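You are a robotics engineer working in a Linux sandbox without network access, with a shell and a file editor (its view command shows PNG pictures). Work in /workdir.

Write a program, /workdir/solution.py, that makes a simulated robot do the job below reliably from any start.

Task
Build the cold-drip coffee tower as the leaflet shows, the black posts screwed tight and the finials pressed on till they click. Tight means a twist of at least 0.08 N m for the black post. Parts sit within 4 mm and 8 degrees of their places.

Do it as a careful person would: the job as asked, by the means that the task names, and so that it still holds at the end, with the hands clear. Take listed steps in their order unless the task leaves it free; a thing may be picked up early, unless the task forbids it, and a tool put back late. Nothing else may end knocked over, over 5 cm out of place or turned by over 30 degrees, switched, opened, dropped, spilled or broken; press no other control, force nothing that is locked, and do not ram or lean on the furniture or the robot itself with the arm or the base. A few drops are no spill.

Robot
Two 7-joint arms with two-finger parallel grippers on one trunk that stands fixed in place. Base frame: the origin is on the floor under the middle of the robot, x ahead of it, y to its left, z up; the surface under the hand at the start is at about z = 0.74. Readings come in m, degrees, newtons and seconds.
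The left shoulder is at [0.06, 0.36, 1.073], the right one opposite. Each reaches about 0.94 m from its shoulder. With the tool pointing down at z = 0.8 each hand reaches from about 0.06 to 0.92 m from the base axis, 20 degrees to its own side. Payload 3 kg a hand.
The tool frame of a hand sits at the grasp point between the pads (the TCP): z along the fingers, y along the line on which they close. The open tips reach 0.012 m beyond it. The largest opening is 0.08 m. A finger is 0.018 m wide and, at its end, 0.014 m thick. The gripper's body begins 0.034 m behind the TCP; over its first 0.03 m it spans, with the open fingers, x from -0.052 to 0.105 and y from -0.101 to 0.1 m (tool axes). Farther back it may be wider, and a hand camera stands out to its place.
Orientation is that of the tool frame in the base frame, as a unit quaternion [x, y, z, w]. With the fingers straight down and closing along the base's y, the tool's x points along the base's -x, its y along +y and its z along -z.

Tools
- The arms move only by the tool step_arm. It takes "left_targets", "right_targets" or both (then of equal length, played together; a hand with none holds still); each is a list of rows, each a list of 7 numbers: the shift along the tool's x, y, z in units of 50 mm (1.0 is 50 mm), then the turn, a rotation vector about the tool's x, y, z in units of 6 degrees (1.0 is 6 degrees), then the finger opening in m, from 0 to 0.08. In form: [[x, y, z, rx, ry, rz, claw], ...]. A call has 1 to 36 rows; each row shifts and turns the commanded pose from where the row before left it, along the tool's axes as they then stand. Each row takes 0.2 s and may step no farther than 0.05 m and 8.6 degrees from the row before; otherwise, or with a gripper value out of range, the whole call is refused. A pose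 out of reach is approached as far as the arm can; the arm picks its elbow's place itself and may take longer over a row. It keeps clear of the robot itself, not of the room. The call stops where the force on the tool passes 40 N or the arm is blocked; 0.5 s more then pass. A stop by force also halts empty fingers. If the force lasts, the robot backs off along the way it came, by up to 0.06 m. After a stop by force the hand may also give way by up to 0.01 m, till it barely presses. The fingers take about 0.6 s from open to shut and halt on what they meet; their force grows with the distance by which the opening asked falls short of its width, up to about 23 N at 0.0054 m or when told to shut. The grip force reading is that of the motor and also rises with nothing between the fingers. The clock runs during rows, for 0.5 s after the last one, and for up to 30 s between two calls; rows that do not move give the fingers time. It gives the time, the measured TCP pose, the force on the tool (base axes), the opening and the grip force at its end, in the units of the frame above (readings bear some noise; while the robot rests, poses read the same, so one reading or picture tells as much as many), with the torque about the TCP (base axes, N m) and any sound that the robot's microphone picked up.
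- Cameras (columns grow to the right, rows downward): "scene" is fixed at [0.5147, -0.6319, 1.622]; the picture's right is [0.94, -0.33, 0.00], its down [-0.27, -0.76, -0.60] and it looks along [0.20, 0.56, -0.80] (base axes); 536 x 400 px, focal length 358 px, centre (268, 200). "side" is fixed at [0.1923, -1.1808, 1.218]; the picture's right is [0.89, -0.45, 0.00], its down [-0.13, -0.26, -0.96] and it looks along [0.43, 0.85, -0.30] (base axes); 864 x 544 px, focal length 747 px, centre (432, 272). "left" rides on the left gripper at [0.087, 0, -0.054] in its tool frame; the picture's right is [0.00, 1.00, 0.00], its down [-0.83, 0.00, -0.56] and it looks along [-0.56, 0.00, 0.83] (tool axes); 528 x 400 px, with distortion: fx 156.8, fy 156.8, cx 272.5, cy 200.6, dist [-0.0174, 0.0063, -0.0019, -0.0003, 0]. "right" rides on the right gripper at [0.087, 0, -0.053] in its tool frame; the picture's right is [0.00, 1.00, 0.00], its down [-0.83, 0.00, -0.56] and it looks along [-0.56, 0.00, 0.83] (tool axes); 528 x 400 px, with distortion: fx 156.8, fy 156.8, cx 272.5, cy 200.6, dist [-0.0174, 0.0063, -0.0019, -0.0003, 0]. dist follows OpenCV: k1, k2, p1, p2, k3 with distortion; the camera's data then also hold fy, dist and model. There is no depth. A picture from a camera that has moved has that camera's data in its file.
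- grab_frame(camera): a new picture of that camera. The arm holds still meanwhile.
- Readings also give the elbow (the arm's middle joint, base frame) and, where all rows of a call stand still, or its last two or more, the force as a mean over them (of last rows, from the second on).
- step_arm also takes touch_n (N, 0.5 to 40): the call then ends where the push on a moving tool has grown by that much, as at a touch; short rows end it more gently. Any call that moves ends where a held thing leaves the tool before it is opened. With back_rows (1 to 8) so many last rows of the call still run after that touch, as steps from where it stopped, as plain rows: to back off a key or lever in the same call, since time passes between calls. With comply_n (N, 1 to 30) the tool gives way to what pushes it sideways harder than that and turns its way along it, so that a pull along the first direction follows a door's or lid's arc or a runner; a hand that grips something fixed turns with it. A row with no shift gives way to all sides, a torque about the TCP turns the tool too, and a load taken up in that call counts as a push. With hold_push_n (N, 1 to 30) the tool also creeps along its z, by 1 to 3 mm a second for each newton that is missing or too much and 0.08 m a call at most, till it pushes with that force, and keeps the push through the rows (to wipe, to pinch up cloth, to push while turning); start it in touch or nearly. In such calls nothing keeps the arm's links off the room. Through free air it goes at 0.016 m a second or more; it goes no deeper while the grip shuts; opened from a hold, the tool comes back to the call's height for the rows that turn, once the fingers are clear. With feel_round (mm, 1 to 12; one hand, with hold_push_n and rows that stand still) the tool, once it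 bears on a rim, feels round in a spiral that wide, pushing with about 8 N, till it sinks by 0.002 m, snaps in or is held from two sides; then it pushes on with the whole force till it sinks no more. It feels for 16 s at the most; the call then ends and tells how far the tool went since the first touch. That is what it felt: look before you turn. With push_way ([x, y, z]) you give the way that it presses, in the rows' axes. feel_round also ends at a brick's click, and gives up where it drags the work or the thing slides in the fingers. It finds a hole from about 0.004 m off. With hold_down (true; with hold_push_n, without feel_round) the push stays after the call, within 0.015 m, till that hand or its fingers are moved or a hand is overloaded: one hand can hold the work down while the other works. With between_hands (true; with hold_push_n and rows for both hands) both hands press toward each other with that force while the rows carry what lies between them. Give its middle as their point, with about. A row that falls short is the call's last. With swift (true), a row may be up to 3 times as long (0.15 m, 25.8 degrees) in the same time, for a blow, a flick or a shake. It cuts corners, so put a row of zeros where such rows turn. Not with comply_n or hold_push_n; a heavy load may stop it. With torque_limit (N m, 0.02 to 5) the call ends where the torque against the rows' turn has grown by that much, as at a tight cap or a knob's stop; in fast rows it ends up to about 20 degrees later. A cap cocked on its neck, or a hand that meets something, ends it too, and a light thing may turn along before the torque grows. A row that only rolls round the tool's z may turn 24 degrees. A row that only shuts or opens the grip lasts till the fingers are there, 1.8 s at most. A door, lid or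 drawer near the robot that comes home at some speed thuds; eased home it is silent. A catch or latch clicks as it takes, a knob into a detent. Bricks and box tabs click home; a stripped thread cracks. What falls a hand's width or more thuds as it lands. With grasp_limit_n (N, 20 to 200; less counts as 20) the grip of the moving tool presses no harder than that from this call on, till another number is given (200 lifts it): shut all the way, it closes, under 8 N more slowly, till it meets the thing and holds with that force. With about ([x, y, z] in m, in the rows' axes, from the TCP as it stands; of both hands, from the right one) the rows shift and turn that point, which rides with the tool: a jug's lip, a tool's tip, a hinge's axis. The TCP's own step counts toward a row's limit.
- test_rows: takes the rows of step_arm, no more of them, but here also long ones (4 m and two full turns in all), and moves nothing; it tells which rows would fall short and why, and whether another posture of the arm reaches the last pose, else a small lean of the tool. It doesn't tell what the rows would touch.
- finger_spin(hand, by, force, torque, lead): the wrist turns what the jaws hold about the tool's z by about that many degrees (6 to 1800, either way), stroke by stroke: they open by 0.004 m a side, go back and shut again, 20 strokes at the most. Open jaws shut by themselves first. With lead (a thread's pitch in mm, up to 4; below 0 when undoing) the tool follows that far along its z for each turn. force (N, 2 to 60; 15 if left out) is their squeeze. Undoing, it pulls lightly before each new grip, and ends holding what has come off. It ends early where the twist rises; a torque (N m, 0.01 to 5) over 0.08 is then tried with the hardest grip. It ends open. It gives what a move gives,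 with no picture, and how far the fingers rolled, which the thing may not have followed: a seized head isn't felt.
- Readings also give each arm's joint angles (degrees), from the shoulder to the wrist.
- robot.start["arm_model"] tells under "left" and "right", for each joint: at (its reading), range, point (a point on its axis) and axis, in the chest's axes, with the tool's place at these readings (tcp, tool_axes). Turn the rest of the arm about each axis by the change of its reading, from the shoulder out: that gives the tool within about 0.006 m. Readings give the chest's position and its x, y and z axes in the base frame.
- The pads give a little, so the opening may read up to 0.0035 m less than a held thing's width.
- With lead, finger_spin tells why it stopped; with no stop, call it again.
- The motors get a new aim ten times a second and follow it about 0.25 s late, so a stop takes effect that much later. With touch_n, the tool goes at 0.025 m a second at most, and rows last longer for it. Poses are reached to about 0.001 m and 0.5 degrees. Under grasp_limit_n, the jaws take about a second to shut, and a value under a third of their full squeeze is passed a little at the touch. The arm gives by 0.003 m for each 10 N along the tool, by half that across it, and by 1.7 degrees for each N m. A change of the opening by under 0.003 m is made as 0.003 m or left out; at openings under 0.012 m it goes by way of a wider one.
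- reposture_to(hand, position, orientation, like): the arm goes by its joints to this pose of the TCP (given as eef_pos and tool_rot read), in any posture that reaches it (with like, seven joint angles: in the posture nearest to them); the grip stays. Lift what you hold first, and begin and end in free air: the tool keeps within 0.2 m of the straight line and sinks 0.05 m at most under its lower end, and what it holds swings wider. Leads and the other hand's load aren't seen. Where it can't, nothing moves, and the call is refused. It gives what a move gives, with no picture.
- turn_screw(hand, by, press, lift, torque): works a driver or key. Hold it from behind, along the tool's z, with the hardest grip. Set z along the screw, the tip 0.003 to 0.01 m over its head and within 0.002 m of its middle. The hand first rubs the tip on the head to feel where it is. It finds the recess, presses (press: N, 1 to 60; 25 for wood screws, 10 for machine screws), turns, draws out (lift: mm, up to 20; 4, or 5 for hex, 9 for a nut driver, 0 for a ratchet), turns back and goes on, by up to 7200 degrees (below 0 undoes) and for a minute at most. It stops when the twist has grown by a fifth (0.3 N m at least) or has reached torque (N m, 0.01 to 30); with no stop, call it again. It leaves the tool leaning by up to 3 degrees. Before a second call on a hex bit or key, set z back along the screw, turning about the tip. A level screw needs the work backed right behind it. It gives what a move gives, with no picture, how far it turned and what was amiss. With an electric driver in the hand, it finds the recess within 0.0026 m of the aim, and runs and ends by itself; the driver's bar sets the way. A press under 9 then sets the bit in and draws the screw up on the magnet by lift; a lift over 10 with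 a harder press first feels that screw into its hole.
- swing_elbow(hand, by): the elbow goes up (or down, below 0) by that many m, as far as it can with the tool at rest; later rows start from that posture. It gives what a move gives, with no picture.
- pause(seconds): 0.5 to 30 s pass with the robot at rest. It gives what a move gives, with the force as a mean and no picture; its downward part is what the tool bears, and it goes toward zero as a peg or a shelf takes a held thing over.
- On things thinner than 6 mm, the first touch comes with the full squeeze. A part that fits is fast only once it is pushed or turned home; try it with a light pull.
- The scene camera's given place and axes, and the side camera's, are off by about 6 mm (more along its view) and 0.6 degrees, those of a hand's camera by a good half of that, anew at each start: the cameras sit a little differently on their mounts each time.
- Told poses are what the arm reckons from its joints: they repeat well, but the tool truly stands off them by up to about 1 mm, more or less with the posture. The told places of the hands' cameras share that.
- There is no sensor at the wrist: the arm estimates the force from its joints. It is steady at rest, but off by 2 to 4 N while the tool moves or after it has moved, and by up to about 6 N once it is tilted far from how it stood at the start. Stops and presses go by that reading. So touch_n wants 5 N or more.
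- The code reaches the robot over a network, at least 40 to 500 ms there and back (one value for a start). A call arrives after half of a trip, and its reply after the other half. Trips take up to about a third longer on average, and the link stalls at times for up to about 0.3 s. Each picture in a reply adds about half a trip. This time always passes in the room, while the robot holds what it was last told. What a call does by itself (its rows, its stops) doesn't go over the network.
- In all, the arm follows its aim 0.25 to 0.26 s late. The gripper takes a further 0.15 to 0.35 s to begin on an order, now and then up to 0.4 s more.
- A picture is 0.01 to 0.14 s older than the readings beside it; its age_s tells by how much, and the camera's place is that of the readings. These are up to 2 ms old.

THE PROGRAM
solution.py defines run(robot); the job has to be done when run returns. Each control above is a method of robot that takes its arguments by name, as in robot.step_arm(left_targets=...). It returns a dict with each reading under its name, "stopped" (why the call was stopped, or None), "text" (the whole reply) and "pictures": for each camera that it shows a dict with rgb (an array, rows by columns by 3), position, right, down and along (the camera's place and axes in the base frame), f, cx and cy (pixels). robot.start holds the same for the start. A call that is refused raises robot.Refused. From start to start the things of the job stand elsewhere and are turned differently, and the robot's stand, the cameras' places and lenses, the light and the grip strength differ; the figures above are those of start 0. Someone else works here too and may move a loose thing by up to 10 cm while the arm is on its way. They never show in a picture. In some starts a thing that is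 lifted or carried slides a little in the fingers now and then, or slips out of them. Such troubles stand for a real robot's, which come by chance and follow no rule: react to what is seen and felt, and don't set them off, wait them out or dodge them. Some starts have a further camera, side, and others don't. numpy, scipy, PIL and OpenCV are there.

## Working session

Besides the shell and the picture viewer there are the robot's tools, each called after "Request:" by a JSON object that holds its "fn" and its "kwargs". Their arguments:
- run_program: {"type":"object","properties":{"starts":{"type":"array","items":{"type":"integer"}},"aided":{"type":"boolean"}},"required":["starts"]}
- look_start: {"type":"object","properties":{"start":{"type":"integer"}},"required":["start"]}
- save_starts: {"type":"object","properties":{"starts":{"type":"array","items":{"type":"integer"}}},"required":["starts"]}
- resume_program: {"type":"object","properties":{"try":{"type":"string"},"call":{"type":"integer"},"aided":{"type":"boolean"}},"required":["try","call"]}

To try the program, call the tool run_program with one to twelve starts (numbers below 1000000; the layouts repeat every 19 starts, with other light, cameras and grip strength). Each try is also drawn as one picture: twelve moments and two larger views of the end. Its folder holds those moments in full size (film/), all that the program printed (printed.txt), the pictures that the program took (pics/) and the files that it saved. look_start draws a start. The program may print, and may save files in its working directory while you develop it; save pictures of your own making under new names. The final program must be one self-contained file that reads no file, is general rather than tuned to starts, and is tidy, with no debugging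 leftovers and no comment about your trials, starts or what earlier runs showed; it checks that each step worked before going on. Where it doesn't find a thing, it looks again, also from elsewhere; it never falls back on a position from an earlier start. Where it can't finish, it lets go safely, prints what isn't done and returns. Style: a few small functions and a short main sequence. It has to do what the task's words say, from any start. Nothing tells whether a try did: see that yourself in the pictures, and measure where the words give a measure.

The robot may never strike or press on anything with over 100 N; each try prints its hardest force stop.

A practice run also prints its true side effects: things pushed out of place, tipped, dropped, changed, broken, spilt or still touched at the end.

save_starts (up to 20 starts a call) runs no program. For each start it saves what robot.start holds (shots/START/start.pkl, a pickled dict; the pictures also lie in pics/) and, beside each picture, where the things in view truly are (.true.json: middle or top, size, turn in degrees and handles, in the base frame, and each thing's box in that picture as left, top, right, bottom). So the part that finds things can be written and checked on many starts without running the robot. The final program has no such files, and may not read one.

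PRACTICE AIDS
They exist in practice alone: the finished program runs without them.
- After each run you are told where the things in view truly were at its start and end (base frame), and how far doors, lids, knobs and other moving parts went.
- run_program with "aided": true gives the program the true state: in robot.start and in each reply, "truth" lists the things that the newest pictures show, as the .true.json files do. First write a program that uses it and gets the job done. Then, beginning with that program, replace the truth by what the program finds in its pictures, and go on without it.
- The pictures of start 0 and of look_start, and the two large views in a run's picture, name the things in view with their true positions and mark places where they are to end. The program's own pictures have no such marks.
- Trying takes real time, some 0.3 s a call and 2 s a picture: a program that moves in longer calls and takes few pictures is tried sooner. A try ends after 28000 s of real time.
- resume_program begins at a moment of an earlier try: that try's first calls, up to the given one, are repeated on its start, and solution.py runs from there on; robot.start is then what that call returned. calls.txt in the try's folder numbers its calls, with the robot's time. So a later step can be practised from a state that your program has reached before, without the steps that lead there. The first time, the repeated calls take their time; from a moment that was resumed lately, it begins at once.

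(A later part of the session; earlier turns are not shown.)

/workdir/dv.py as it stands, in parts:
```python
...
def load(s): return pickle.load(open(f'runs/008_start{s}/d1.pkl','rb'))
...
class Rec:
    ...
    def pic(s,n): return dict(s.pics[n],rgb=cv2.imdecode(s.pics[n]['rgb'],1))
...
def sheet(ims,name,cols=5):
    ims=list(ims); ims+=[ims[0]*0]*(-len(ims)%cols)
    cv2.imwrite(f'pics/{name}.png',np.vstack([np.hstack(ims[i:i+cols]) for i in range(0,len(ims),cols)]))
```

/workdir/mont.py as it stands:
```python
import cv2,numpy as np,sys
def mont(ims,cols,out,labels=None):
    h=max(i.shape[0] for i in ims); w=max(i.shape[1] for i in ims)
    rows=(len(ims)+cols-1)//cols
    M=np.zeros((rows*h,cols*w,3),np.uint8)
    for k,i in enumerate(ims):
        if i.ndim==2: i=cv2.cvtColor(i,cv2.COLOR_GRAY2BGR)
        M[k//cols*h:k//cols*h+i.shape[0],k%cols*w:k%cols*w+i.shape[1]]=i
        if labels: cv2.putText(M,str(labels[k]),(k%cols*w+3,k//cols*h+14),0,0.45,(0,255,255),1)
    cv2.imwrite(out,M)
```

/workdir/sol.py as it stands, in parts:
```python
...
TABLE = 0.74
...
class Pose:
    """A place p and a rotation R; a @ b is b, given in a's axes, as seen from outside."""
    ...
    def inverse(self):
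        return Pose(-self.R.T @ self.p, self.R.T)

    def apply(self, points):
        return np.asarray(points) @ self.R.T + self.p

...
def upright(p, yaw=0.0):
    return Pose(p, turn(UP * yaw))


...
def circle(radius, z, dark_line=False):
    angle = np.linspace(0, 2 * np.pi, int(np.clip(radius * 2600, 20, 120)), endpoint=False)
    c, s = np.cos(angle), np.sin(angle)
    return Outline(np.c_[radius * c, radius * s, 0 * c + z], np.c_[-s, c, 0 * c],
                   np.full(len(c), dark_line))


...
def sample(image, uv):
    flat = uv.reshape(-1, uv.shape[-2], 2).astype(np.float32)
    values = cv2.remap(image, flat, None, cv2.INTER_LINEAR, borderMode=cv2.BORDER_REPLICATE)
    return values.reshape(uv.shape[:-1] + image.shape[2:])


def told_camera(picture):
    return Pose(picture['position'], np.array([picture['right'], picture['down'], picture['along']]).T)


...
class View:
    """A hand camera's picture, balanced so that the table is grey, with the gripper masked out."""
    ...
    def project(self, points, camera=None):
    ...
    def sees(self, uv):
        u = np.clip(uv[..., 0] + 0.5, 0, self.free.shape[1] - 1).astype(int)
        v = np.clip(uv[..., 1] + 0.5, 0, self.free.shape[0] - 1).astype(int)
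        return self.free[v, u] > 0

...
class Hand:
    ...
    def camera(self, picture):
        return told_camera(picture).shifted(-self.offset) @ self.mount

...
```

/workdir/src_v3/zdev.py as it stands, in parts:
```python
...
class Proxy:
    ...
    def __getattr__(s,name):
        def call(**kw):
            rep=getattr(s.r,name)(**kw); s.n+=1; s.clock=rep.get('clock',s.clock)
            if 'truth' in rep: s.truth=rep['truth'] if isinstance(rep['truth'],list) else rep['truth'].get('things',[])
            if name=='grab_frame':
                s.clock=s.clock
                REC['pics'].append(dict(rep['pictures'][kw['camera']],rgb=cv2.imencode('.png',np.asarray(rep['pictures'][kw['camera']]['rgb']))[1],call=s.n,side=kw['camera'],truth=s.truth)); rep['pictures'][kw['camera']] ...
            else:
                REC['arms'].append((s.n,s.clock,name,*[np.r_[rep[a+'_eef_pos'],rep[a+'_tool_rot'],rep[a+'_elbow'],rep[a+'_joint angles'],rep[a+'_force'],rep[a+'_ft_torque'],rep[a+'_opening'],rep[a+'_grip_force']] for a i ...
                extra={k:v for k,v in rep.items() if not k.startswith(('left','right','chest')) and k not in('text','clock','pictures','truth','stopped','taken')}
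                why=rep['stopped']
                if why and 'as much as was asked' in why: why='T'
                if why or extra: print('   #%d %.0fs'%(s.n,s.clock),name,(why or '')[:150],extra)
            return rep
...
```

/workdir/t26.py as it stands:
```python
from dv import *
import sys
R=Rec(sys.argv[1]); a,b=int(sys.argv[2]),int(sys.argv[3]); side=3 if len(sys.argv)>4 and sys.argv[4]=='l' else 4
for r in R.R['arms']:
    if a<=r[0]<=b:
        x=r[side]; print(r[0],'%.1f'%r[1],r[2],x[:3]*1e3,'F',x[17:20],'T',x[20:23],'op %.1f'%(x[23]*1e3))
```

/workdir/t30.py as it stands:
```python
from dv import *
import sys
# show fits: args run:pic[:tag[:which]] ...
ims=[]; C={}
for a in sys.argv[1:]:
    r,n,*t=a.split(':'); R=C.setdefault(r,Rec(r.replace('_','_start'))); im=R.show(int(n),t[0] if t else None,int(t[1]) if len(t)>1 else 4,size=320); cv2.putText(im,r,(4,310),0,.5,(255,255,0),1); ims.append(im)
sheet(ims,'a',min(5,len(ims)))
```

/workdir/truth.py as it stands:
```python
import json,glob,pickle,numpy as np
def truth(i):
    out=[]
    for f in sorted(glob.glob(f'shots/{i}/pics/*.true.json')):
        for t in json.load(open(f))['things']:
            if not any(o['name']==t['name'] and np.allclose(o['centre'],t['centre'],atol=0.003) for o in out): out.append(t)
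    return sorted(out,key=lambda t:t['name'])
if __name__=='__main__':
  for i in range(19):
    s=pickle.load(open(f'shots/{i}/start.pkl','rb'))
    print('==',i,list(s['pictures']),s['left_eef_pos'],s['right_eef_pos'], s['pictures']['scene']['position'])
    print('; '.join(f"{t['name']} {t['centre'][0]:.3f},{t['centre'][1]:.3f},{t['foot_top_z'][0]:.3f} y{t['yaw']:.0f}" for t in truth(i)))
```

```bash
cd /workdir; for s in $(seq 152 163); do echo "== $s"; grep -v '^   #' runs/016_start$s/log.txt | grep -E 'Trying|Stopped|hands are|felt|Trace|wall' | cut -c1-130; done; grep -n '40 N\|force on the tool pass\|blocked' runs/016_start157/log.txt | cut -c1-260
```

```text
== 152
Trying again: the shelf is not where it was.
#178 627s felt filter f [ 1.2 -0.7  0.8] open 0.0 height 0.2
wall 1942 sim 985 calls 362
== 153
#188 669s felt filter f [-1.8 -0.4  1.2] open 0.0 height 0.8
wall 1998 sim 1059 calls 388
== 154
Trying again: the filter has slipped in the fingers.
#203 687s felt filter f [ 1.3 -0.4 -1.5] open 0.0 height 0.6
wall 1907 sim 1014 calls 384
== 155
Trying again: the black post has slipped in the fingers.
Trying again: the black post has slipped in the fingers.
Trying again: the shelf is not where it was.
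#208 665s felt filter f [-1.3  0.1  0.1] open 0.0 height 0.6
Trying again: the brass post has slipped in the fingers.
Trying again: the brass post has slipped in the fingers.
Trying again: the right arm does not get to [0.8 0.1 1. ].
Trying again: the right arm does not get to [0.7 0.1 1. ].
wall 2669 sim 1269 calls 540
== 156
#171 601s felt filter f [-0.4  0.7  0.8] open 0.0 height 0.5
Trying again: the right arm does not get to [ 0.8 -0.   1. ].
wall 2035 sim 1030 calls 409
== 157
#168 615s felt filter f [ 0.4 -1.4  0.8] open 0.0 height -0.2
Trying again: the brass post has not come between the fingers.
Trying again: the right arm does not get to [ 0.9 -0.3  0.8].
wall 1974 sim 1004 calls 389
== 158
#193 682s felt filter f [3.  0.3 0.8] open 0.0 height 0.1
Trying again: the sprinkler has not come between the fingers.
wall 2182 sim 1085 calls 402
== 159
Trying again: the left camera does not show the shelf clearly.
Trying again: the left camera does not show the shelf clearly.
Trying again: the left camera does not show the shelf clearly.
Trying again: the left camera does not show the shelf clearly.
#359 1022s felt filter f [-0.6  1.4  1.8] open 0.0 height 0.7
wall 2671 sim 1397 calls 552
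== 160
Trying again: the filter has slipped in the fingers.
#176 667s felt filter f [-2.2  0.3 -0.1] open 0.0 height 0.9
Trying again: the finial has slipped in the fingers.
Trying again: the finial is not in its place.
Trying again: the finial is not in its place.
Trying again: the finial has slipped in the fingers.
Trying again: the finial is not in its place.
wall 3005 sim 1523 calls 612
== 161
Trying again: the cup is not where it was.
#167 611s felt filter f [0.7 0.3 1. ] open 0.0 height 0.7
wall 1827 sim 956 calls 351
== 162
#185 661s felt filter f [-0.6  0.3  1.4] open 0.0 height 0.1
Trying again: the brass post has not come between the fingers.
Trying again: the right arm does not get to [0.8 0.  1. ].
Trying again: the right arm does not get to [0.8 0.  1. ].
Trying again: the finial has slipped in the fingers.
Trying again: the finial has slipped in the fingers.
wall 2673 sim 1365 calls 536
== 163
Trying again: the filter is not where it was.
#218 792s felt filter f [-1.5  1.2  0.9] open 0.0 height 0.6
wall 2161 sim 1138 calls 401
168:   #311 863s step_arm stopped in row 21 (right hand): the force on the tool passed its limit at 40 N (the readings are from after the stop); the commanded pose is now the m {'stops so far': '1, the hardest at 40 N', 'stopped in row 21 (right hand)': 'the f
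171:   #312 865s step_arm  {'stops so far': '1, the hardest at 40 N'}
173:   #314 866s step_arm  {'stops so far': '1, the hardest at 40 N'}
174:   #315 868s step_arm  {'stops so far': '1, the hardest at 40 N'}
175:   #316 870s step_arm  {'stops so far': '1, the hardest at 40 N'}
176:   #317 871s step_arm  {'stops so far': '1, the hardest at 40 N'}
177:   #318 877s step_arm  {'stops so far': '1, the hardest at 40 N'}
180:   #320 878s step_arm  {'stops so far': '1, the hardest at 40 N'}
181:   #321 880s step_arm T {'stops so far': '1, the hardest at 40 N', 'stopped in row 8 (right hand)': "the force on the tool changed by as much as was asked; the commanded pose now lies on the row's line, as far along as the tool got"}
183:   #322 882s step_arm  {'stops so far': '1, the hardest at 40 N'}
186:   #324 884s step_arm  {'stops so far': '1, the hardest at 40 N'}
187:   #325 886s step_arm T {'stops so far': '1, the hardest at 40 N', 'stopped in row 7 (right hand)': "the force on the tool changed by as much as was asked; the commanded pose now lies on the row's line, as far along as the tool got"}
189:   #326 888s step_arm  {'stops so far': '1, the hardest at 40 N'}
192:   #328 889s step_arm  {'stops so far': '1, the hardest at 40 N'}
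193:   #329 891s step_arm T {'stops so far': '1, the hardest at 40 N', 'stopped in row 7 (right hand)': "the force on the tool changed by as much as was asked; the commanded pose now lies on the row's line, as far along as the tool got"}
195:   #330 893s step_arm  {'stops so far': '1, the hardest at 40 N'}
198:   #332 894s step_arm  {'stops so far': '1, the hardest at 40 N'}
199:   #333 897s step_arm  {'stops so far': '1, the hardest at 40 N'}
201:   #334 898s step_arm  {'stops so far': '1, the hardest at 40 N'}
202:   #335 899s step_arm  {'stops so far': '1, the hardest at 40 N'}
203:   #336 900s step_arm  {'stops so far': '1, the hardest at 40 N'}
206:   #338 903s step_arm  {'stops so far': '1, the hardest at 40 N'}
207:   #339 904s step_arm  {'stops so far': '1, the hardest at 40 N'}
208:   #340 905s step_arm  {'stops so far': '1, the hardest at 40 N'}
209:   #341 909s step_arm T {'heard': 'snap', 'stops so far': '1, the hardest at 40 N', 'stopped in row 18 (right hand)': "the force on the tool changed by as much as was asked; the commanded pose now lies on the row's line, as far along as the tool got"}
211:   #342 910s step_arm  {'stops so far': '1, the hardest at 40 N'}
213:   #343 915s step_arm  {'stops so far': '1, the hardest at 40 N'}
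214:   #344 916s step_arm  {'stops so far': '1, the hardest at 40 N'}
216:   #346 917s step_arm  {'stops so far': '1, the hardest at 40 N'}
217:   #347 919s step_arm  {'stops so far': '1, the hardest at 40 N'}
218:   #348 921s step_arm  {'stops so far': '1, the hardest at 40 N'}
219:   #349 924s step_arm  {'stops so far': '1, the hardest at 40 N'}
220:   #350 931s step_arm  {'stops so far': '1, the hardest at 40 N'}
221:   #351 932s step_arm  {'stops so far': '1, the hardest at 40 N'}
224:   #353 933s step_arm  {'stops so far': '1, the hardest at 40 N'}
225:   #354 936s step_arm T {'stops so far': '1, the hardest at 40 N', 'stopped in row 11 (right hand)': "the force on the tool changed by as much as was asked; the commanded pose now lies on the row's line, as far along as the tool got"}
227:   #355 938s step_arm  {'stops so far': '1, the hardest at 40 N'}
228:   #356 938s step_arm  {'stops so far': '1, the hardest at 40 N'}
229:   #357 939s step_arm  {'stops so far': '1, the hardest at 40 N'}
233:   #359 945s step_arm  {'stops so far': '1, the hardest at 40 N'}
235:   #361 947s step_arm  {'stops so far': '1, the hardest at 40 N'}
236:   #362 948s step_arm  {'stops so far': '1, the hardest at 40 N'}
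237:   #363 950s step_arm  {'stops so far': '1, the hardest at 40 N'}
238:   #364 952s step_arm  {'stops so far': '1, the hardest at 40 N'}
239:   #365 959s step_arm  {'stops so far': '1, the hardest at 40 N'}
242:   #367 960s step_arm  {'stops so far': '1, the hardest at 40 N'}
243:   #368 962s step_arm  {'stops so far': '1, the hardest at 40 N'}
245:   #369 964s step_arm  {'stops so far': '1, the hardest at 40 N'}
246:   #370 965s step_arm  {'stops so far': '1, the hardest at 40 N'}
247:   #371 966s step_arm  {'stops so far': '1, the hardest at 40 N'}
251:   #373 970s step_arm  {'stops so far': '1, the hardest at 40 N'}
253:   #375 972s step_arm  {'stops so far': '1, the hardest at 40 N'}
254:   #376 973s step_arm  {'stops so far': '1, the hardest at 40 N'}
255:   #377 975s step_arm  {'stops so far': '1, the hardest at 40 N'}
256:   #378 977s step_arm  {'stops so far': '1, the hardest at 40 N'}
257:   #379 983s step_arm  {'stops so far': '1, the hardest at 40 N'}
258:   #380 984s step_arm  {'stops so far': '1, the hardest at 40 N'}
261:   #382 985s step_arm  {'stops so far': '1, the hardest at 40 N'}
262:   #383 993s step_arm  {'stops so far': '1, the hardest at 40 N'}
263:   #384 996s step_arm T {'stops so far': '1, the hardest at 40 N', 'stopped in row 12 (right hand)': "the force on the tool changed by as much as was asked; the commanded pose now lies on the row's line, as far along as the tool got"}
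265:   #385 998s step_arm  {'stops so far': '1, the hardest at 40 N'}
266:   #386 998s step_arm  {'stops so far': '1, the hardest at 40 N'}
267:   #387 1000s step_arm  {'stops so far': '1, the hardest at 40 N'}
270:   #389 1004s step_arm  {'stops so far': '1, the hardest at 40 N'}
```

View /workdir/runs/016_start160/film.png

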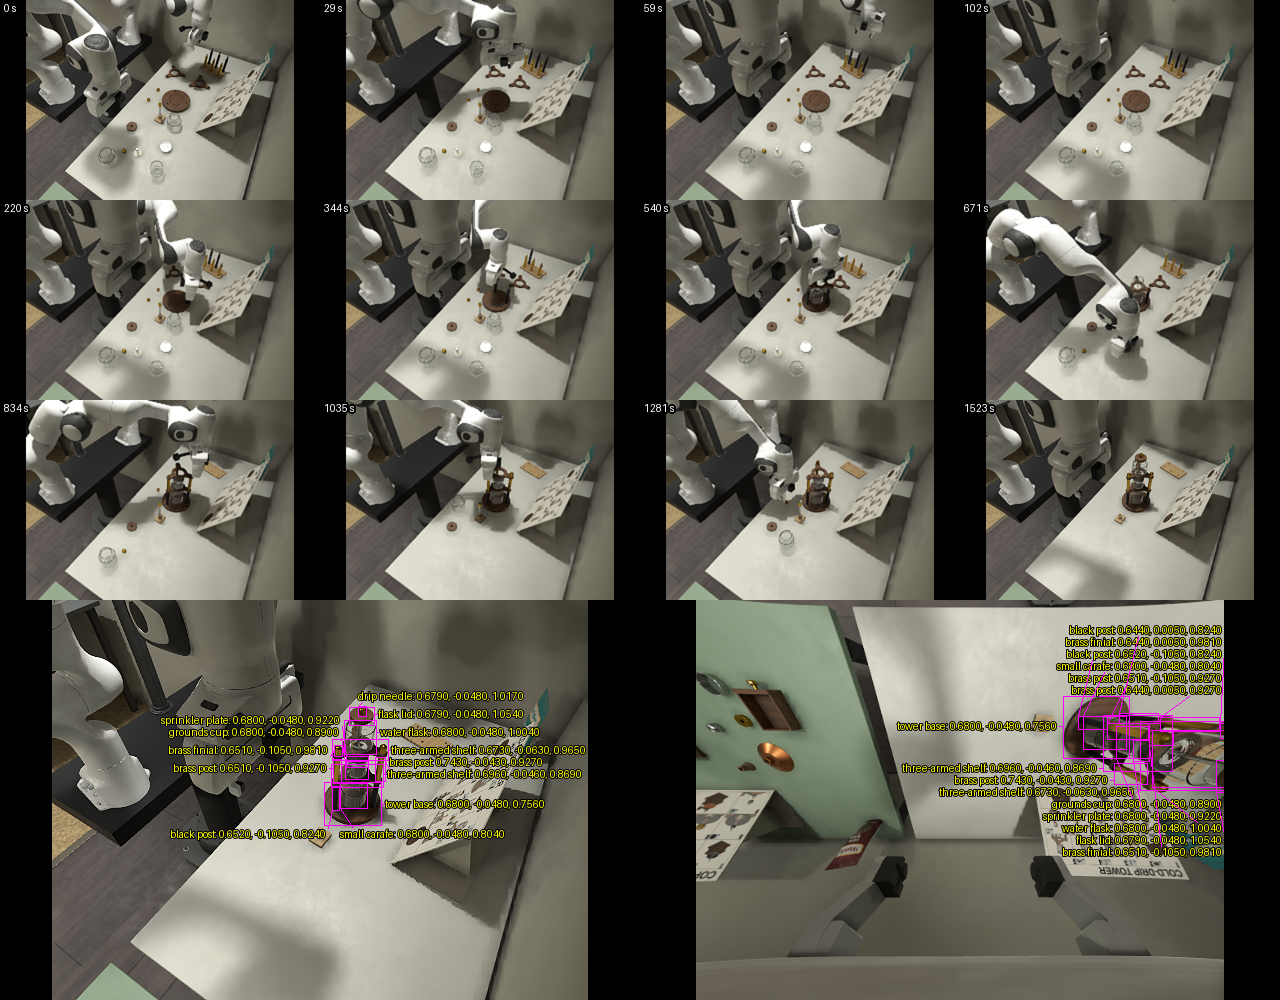

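```bash
cd /workdir && sed -i "s/k not in('text','clock','pictures','truth','stopped','taken')/k not in('text','clock','pictures','truth','stopped','taken','stops so far') and not k.startswith('stopped in')/" src/zdev.py && echo 157; grep -v '^   #' runs/016_start157/log.txt | grep -B7 -A5 'does not get' | cut -c1-170; python t26.py 016_start157 306 315; for s in 155 156 162; do echo == $s; grep -v "stops so far" runs/016_start$s/log.txt | grep -B3 'does not get' | cut -c1-330; done
```

```text
157
#299 842s held finial pic 71 sup 0.69 moved [ 0.1 -0.1  0.4] [ 0. -0.  0.] err [-0.2 -0.4 -0.5] tilt 0
#299 842s tower base pic 71 sup 0.70 moved [ 0.1 -0.5  0. ] [ 0.   0.  -0.3] err [-0.  -0.8 -0. ] tilt 0 yaw 0.3
#301 845s down finial f [0.4 0.  3.4] open 18.6 height 0.8
#305 849s tower base pic 72 sup 0.71 moved [-0.1  0.1  0. ] [ 0.   0.  -0.1] err [-0.1 -0.7 -0. ] tilt 0 yaw 0.2
#305 849s check finial pic 72 sup 0.65 moved [0.5 0.8 0. ] [0. 0. 0.] err [ 0.5 -0.3 -1. ] tilt 0
#309 858s pressed snap f [ 2.5 -1.1  4.4] open 0.0 height -0.7
===== #310 858s plan finial cost 1.51 right take [ 858.5 -345.1  756. ] yaw 140 pitch 7 put [ 628.  -105.8  987. ] yaw 23 pitch 7
Trying again: the right arm does not get to [ 0.9 -0.3  0.8].
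===== #311 863s plan finial cost 1.53 right take [ 858.5 -345.1  756. ] yaw 120 pitch 7 put [ 628.  -105.8  987. ] yaw 23 pitch 7
#313 865s take finial pic 73 sup 0.89 moved [0.9 0.8 0. ] [0. 0. 0.] 
#319 877s held finial pic 74 sup 0.91 moved [ 3.8  1.4 -3.2] [ 0. -0. -0.] 
#319 877s tower base pic 74 sup 0.73 moved [0.7 0.  0. ] [0.  0.  0.2] err [ 0.7 -0.7 -0. ] tilt 0 yaw 0.4
#321 880s down finial f [ 0.8 -1.3  2.4] open 18.7 height 5.8
306 850.8 step_arm [ 622.     4.8 1027.8] F [-0.4  0.8 -0.7] T [ 0.    0.09 -0.03] op 0.0
307 851.9 step_arm [ 622.6    5.1 1025.6] F [0.4 1.3 0.5] T [-0.2   0.05 -0.04] op 0.0
308 852.9 step_arm [ 621.6    5.1 1010. ] F [ 2.1 -1.5  0.8] T [0.11 0.34 0.02] op 0.0
309 857.5 step_arm [ 622.6    5.8 1003.3] F [ 2.5 -1.1  4.4] T [ 0.04  0.32 -0.01] op 0.0
310 858.4 step_arm [ 621.4    4.7 1023.4] F [ 0.7 -1.3  1.6] T [ 0.08  0.08 -0.09] op 0.0
311 863.4 step_arm [ 858.4 -344.8  798.1] F [1.  1.1 1.9] T [-0.1   0.2   0.04] op 79.9
312 864.9 step_arm [ 859.1 -344.7  795.9] F [-1.5  0.  -0.3] T [-0.05 -0.21  0.13] op 79.9
314 866.5 step_arm [ 859.1 -344.6  780. ] F [-0.3 -0.8  1. ] T [ 0.07 -0.15  0.07] op 36.9
315 868.4 step_arm [ 859.3 -344.3  755.7] F [-1.2 -2.2  3.8] T [ 0.29 -0.11  0.05] op 36.9
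== 155
#352 914s take finial pic 90 sup 0.93 moved [-0.8  0.8  0. ] [0. 0. 0.] err [-0.7  0.9  0. ] tilt 0
#358 928s held finial pic 91 sup 0.93 moved [-2.4 -1.7 -3. ] [-0.7  3.9  0. ] err [-2.1 -1.1 -3.2] tilt 0
#358 928s tower base pic 91 sup 0.70 moved [-0.1 -0.1  0. ] [0.  0.  0.1] err [-0.  0. -0.] tilt 0 yaw 0.5
Trying again: the right arm does not get to [0.8 0.1 1. ].
--
#408 1029s tower base pic 101 sup 0.64 moved [-0.   1.2  0. ] [ 0.   0.  -0.4] err [ 0.   1.2 -0. ] tilt 0 yaw 0.2
   #410 1032s step_arm T {'stopped in row 7 (right hand)': "the force on the tool changed by as much as was asked; the commanded pose now lies on the row's line, as far along as the tool got"}
#410 1032s down finial f [ 0.7 -0.3 -2. ] open 18.6 height 8.2
Trying again: the right arm does not get to [0.7 0.1 1. ].
== 156
#261 758s down finial f [-0.1  0.1 -0.4] open 18.9 height 5.3
#263 760s held finial pic 62 sup 0.77 moved [ 1.9  1.5 -0.1] [-1.4 -8.  -0. ] lean 8
#263 760s tower base pic 62 sup 0.59 moved [0.2 0.3 0. ] [0.  0.  0.1] err [ 1.   0.6 -0. ] tilt 0 yaw 0.8
Trying again: the right arm does not get to [ 0.8 -0.   1. ].
== 162
#278 835s take finial pic 66 sup 0.82 moved [0.9 0.4 0. ] [0. 0. 0.] 
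#284 848s held finial pic 67 sup 0.89 moved [-1.7  0.9 -3.5] [0. 8. 0.] lean 8
#284 848s tower base pic 67 sup 0.75 moved [-1.   0.2  0. ] [0.  0.  0.4] err [-0.5  0.3 -0. ] tilt 0 yaw -0.1
Trying again: the right arm does not get to [0.8 0.  1. ].
--
#308 898s take finial pic 73 sup 0.86 moved [0.4 0.  0. ] [0. 0. 0.] 
#314 912s held finial pic 74 sup 0.81 moved [-1.7  0.4 -2.3] [-0.  8. -0.] lean 8
#314 912s tower base pic 74 sup 0.73 moved [-0.2  0.1  0. ] [ 0.   0.  -0.1] err [-0.7  0.3 -0. ] tilt 0 yaw -0.2
Trying again: the right arm does not get to [0.8 0.  1. ].
```

```bash
cd /workdir && python - <<'EOF'
from dv import *
R=Rec('016_start157')
a=R.pic(73)['rgb'][...,::-1]; b=cv2.imread(sorted(__import__('glob').glob('runs/016_start157/film/*'))[0]); print(sorted(__import__('glob').glob('runs/016_start157/film/*'))[:14],b.shape)
c=R.pic(2)['rgb'][...,::-1]
cv2.imwrite('pics/b.png',np.hstack([a,cv2.resize(b,(536,400)),c]))
print(R.R['states']['survey']['edges'])
for r in R.R['arms']:
    if r[0] in(310,311,312): print(r[4][7:17])
EOF
grep '#311' runs/016_start157/log.txt | head -1 | cut -c150-900; python t30.py 016_155:91:held 016_155:91:held:3 016_156:62:held 016_156:62:held:3 016_162:67:held 016_162:67:held:3 016_157:74:held 016_157:74:held:3 016_157:71:held 016_162:74:held:3
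```

```text
['runs/016_start157/film/00_0s.png', 'runs/016_start157/film/01_28s.png', 'runs/016_start157/film/02_47s.png', 'runs/016_start157/film/03_74s.png', 'runs/016_start157/film/04_106s.png', 'runs/016_start157/film/05_134s.png', 'runs/016_start157/film/06_322s.png', 'runs/016_start157/film/07_448s.png', 'runs/016_start157/film/08_578s.png', 'runs/016_start157/film/09_712s.png', 'runs/016_start157/film/10_835s.png', 'runs/016_start157/film/11_1004s.png'] (400, 640, 3)
(np.float32(0.396), np.float32(-0.714), np.float32(0.514))
[ 0.24 -0.27  1.33 23.2  23.8  11.6  93.6  -5.   62.9   6.2 ]
[   0.38   -0.37    1.12   -6.4    67.6    15.5    54.    -22.7    56.3  -128.8 ]
[   0.38   -0.37    1.11   -3.8    68.9    11.8    50.9   -20.1    58.5  -109.5 ]
anded pose is now the m {'stops so far': '1, the hardest at 40 N', 'stopped in row 21 (right hand)': 'the force on the tool passed its limit at 40 N (the readings are from after the stop); the commanded pose is now the measured one'}
```

View /workdir/pics/b.png

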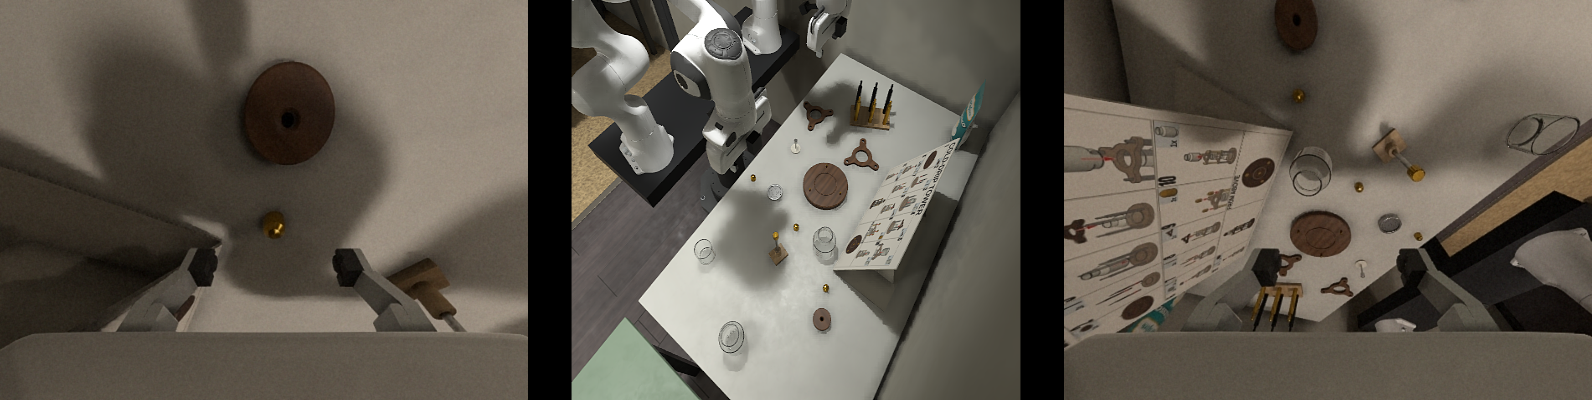

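View /workdir/pics/a.png

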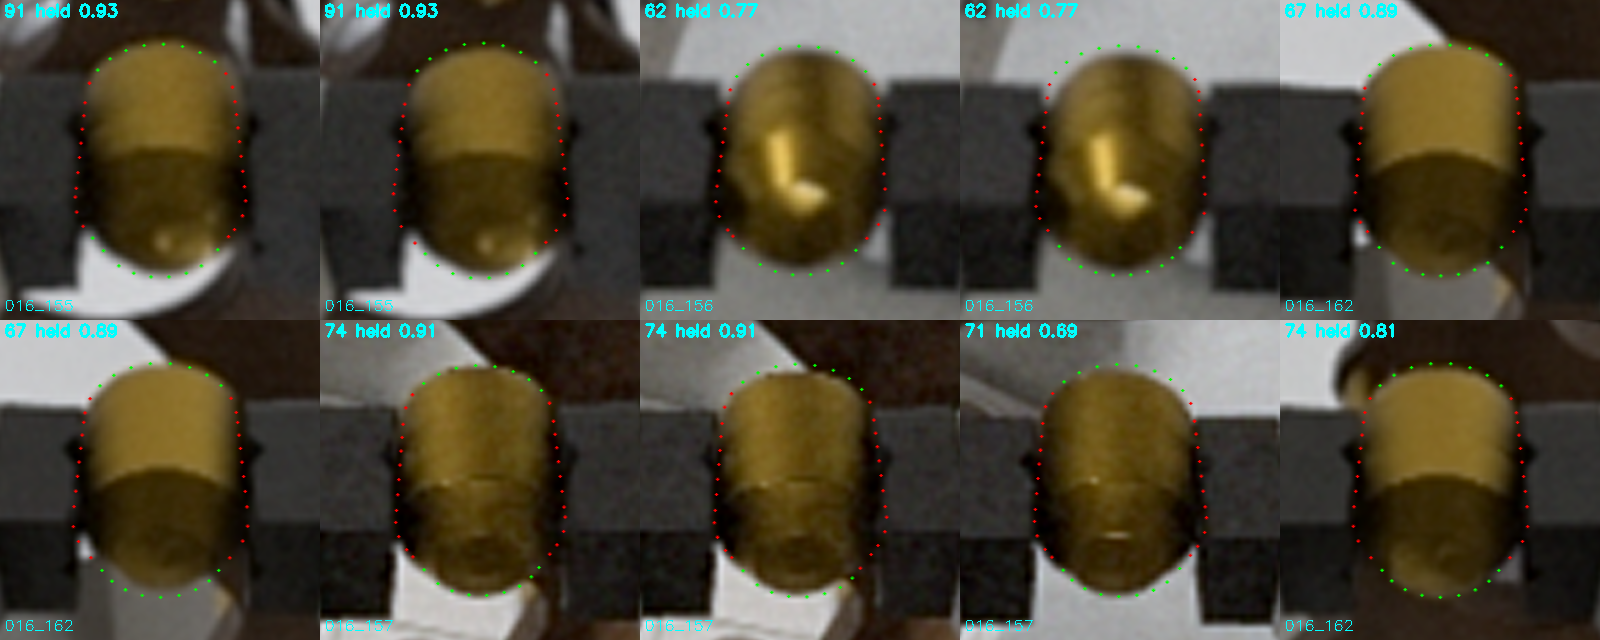

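```bash
cd /workdir && cat > t44.py <<'EOF'
from dv import *
from truth import truth
ims=[]
for i in range(19):
    st=pickle.load(open(f'shots/{i}/start.pkl','rb')); P=st['pictures']['scene']; cam=told_camera(P)
    e=pickle.load(open(f'states/{i}.pkl','rb'))['edges'] if __import__('os').path.exists(f'states/{i}.pkl') else (0.45,0,0)
    xs=np.arange(1.12,0.7,-.002); ys=np.arange(.4,-.5,-.002); X,Y=np.meshgrid(xs,ys,indexing='ij'); pts=np.dstack([X,Y,0*X+TABLE])
    l=(pts-cam.p)@cam.R; uv=l[...,:2]/l[...,2:]*P['f']+[P['cx'],P['cy']]
    im=cv2.remap(np.asarray(P['rgb'])[...,::-1].copy(),uv.astype(np.float32),None,cv2.INTER_CUBIC)
    for y in np.arange(-.4,.4,.1): cv2.line(im,(int((.4-y)/.002),200),(int((.4-y)/.002),210 if abs(y)>.01 else 180),(0,0,255),1)
    r=int((1.12-e[0]-.45)/.002); cv2.line(im,(0,r),(450,r),(0,255,0),1)
    b=[t for t in truth(i) if t['name']=='tower base'][0]['centre']
    cv2.circle(im,(int((.4-b[1])/.002),205),4,(255,0,0),-1)
    cv2.putText(im,'%d %.2f %.2f %.2f'%(i,*e),(4,14),0,.5,(0,255,255),1); ims.append(im[:210,:450])
sheet(ims,'a',4)
EOF
python t44.py; ls states
```

```text
0.pkl
1.pkl
10.pkl
11.pkl
16.pkl
18.pkl
2.pkl
3.pkl
4.pkl
5.pkl
6.pkl
7.pkl
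9.pkl
```

View /workdir/pics/a.png

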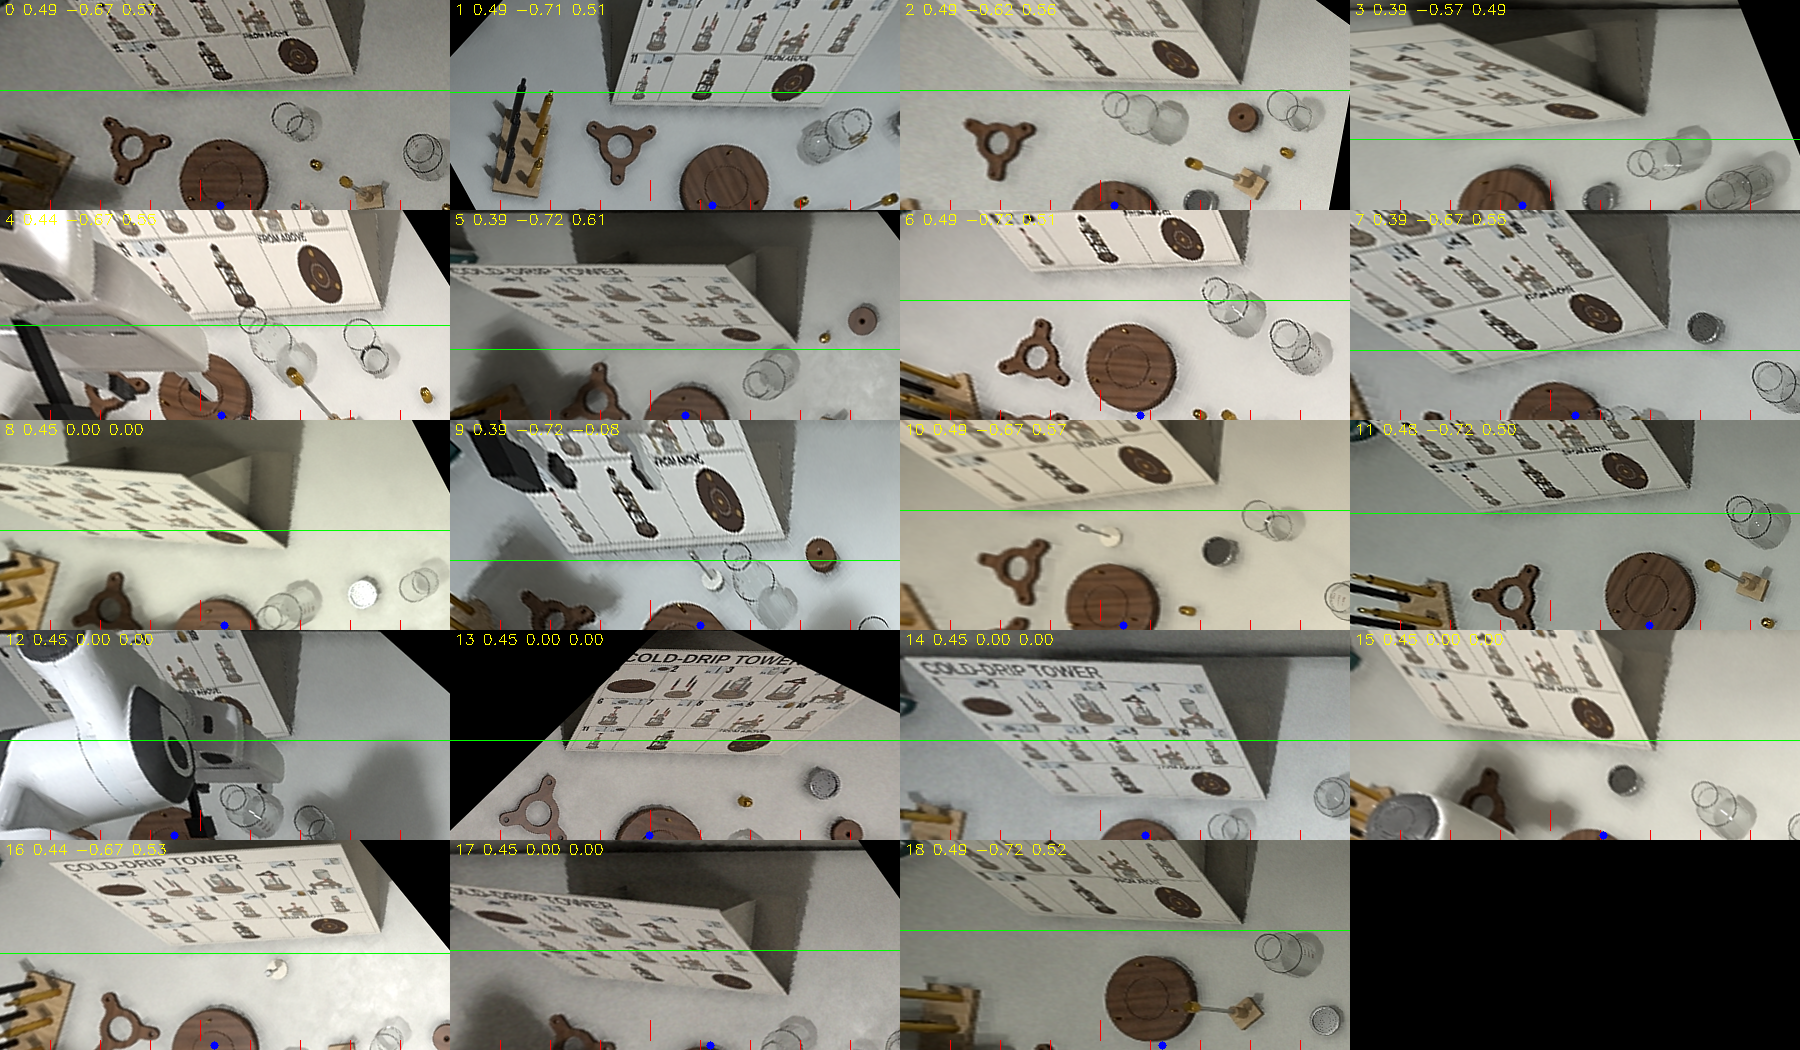

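```bash
cd /workdir && cat > t45.py <<'EOF'
from dv import *
from scipy.optimize import minimize
R=Rec('016_start157'); n=[f[0] for f in R.fits if f[1]=='calib']; print(n)
mounts={}
def cal(R):
    # survey views with calibrated cameras
    later={s:[c for c in R.pics[n[-1]+1:] if c['side']==s][0] for s in('left','right')}
    vs=[]
    for k in range(n[-1]+1):
        c=R.pic(k); l=later[c['side']]; M=Pose(*l['tool']).inverse()@Pose(*l['camera']); vs.append(View(c,Pose(*c['tool'])@M,Pose(*c['tool']),c['open']))
    return vs
vs=cal(R)
def rect(v,x,y,yaw,lean,step=.001):
    P=upright([x,y,TABLE],yaw); u=np.arange(.25,-.25,-step); w=np.arange(.33,-.03,-step); W,U=np.meshgrid(w,u,indexing='ij')
    pts=P.apply(np.dstack([W*math.sin(math.radians(lean)),U,W*math.cos(math.radians(lean))])); uv=v.project(pts)
    ok=v.sees(uv)&((pts-v.camera.p)@v.camera.R[:,2]>.03)
    return sample(v.rgb,uv)*ok[...,None],ok
use=[2,3,4,5,13,14]
def cost(p):
    r=[rect(vs[k],*p,step=.003) for k in use]; c=0
    g=[(cv2.GaussianBlur(a.mean(2),(0,0),S)-cv2.GaussianBlur(a.mean(2),(0,0),4*S),cv2.erode(o.astype(np.uint8),np.ones((9,9)))>0) for a,o in r]
    for i in range(len(g)):
        for j in range(i):
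            m=(g[i][1]&g[j][1]); m[:12]=0; m[-12:]=0; m[:,:15]=0; m[:,-15:]=0
            if m.sum()>500: c-=np.corrcoef(g[i][0][m],g[j][0][m])[0,1]*m.sum()/1e4
    return c
p=[.85,-.085,0,28]
for S in (3,1.2):
    r=minimize(lambda q:cost([q[0]/100,p[1],q[1],q[2]]),[p[0]*100,p[2],p[3]],method='Nelder-Mead',options=dict(initial_simplex=np.array([p[0]*100,p[2],p[3]])+np.vstack([np.zeros(3),np.diag([1.,3,3])]),xatol=.03,fatol=.01)); p=[r.x[0]/100,p[1],r.x[1],r.x[2]]; print(p,r.fun)
ims=[]
for k in use:
    im=(np.clip(rect(vs[k],*p)[0][...,::-1],0,1.3)**.8*190).astype(np.uint8).copy()
    for t in range(0,500,50): cv2.line(im,(t,0),(t,8),(0,0,255),1)
    for t in range(30,360,50): cv2.line(im,(0,t),(8,t),(0,0,255),1)
    ims.append(im)
sheet(ims,'a',3)
EOF
OMP_NUM_THREADS=1 python t45.py
```

```text
[10, 19]
[np.float64(0.8477710972348603), -0.085, np.float64(-0.3255533244194414), np.float64(29.567871795659794)] -4.190760542902607
[np.float64(0.8468702354927856), -0.085, np.float64(-0.47203416434217493), np.float64(29.895205072040447)] -5.062541871146003
```

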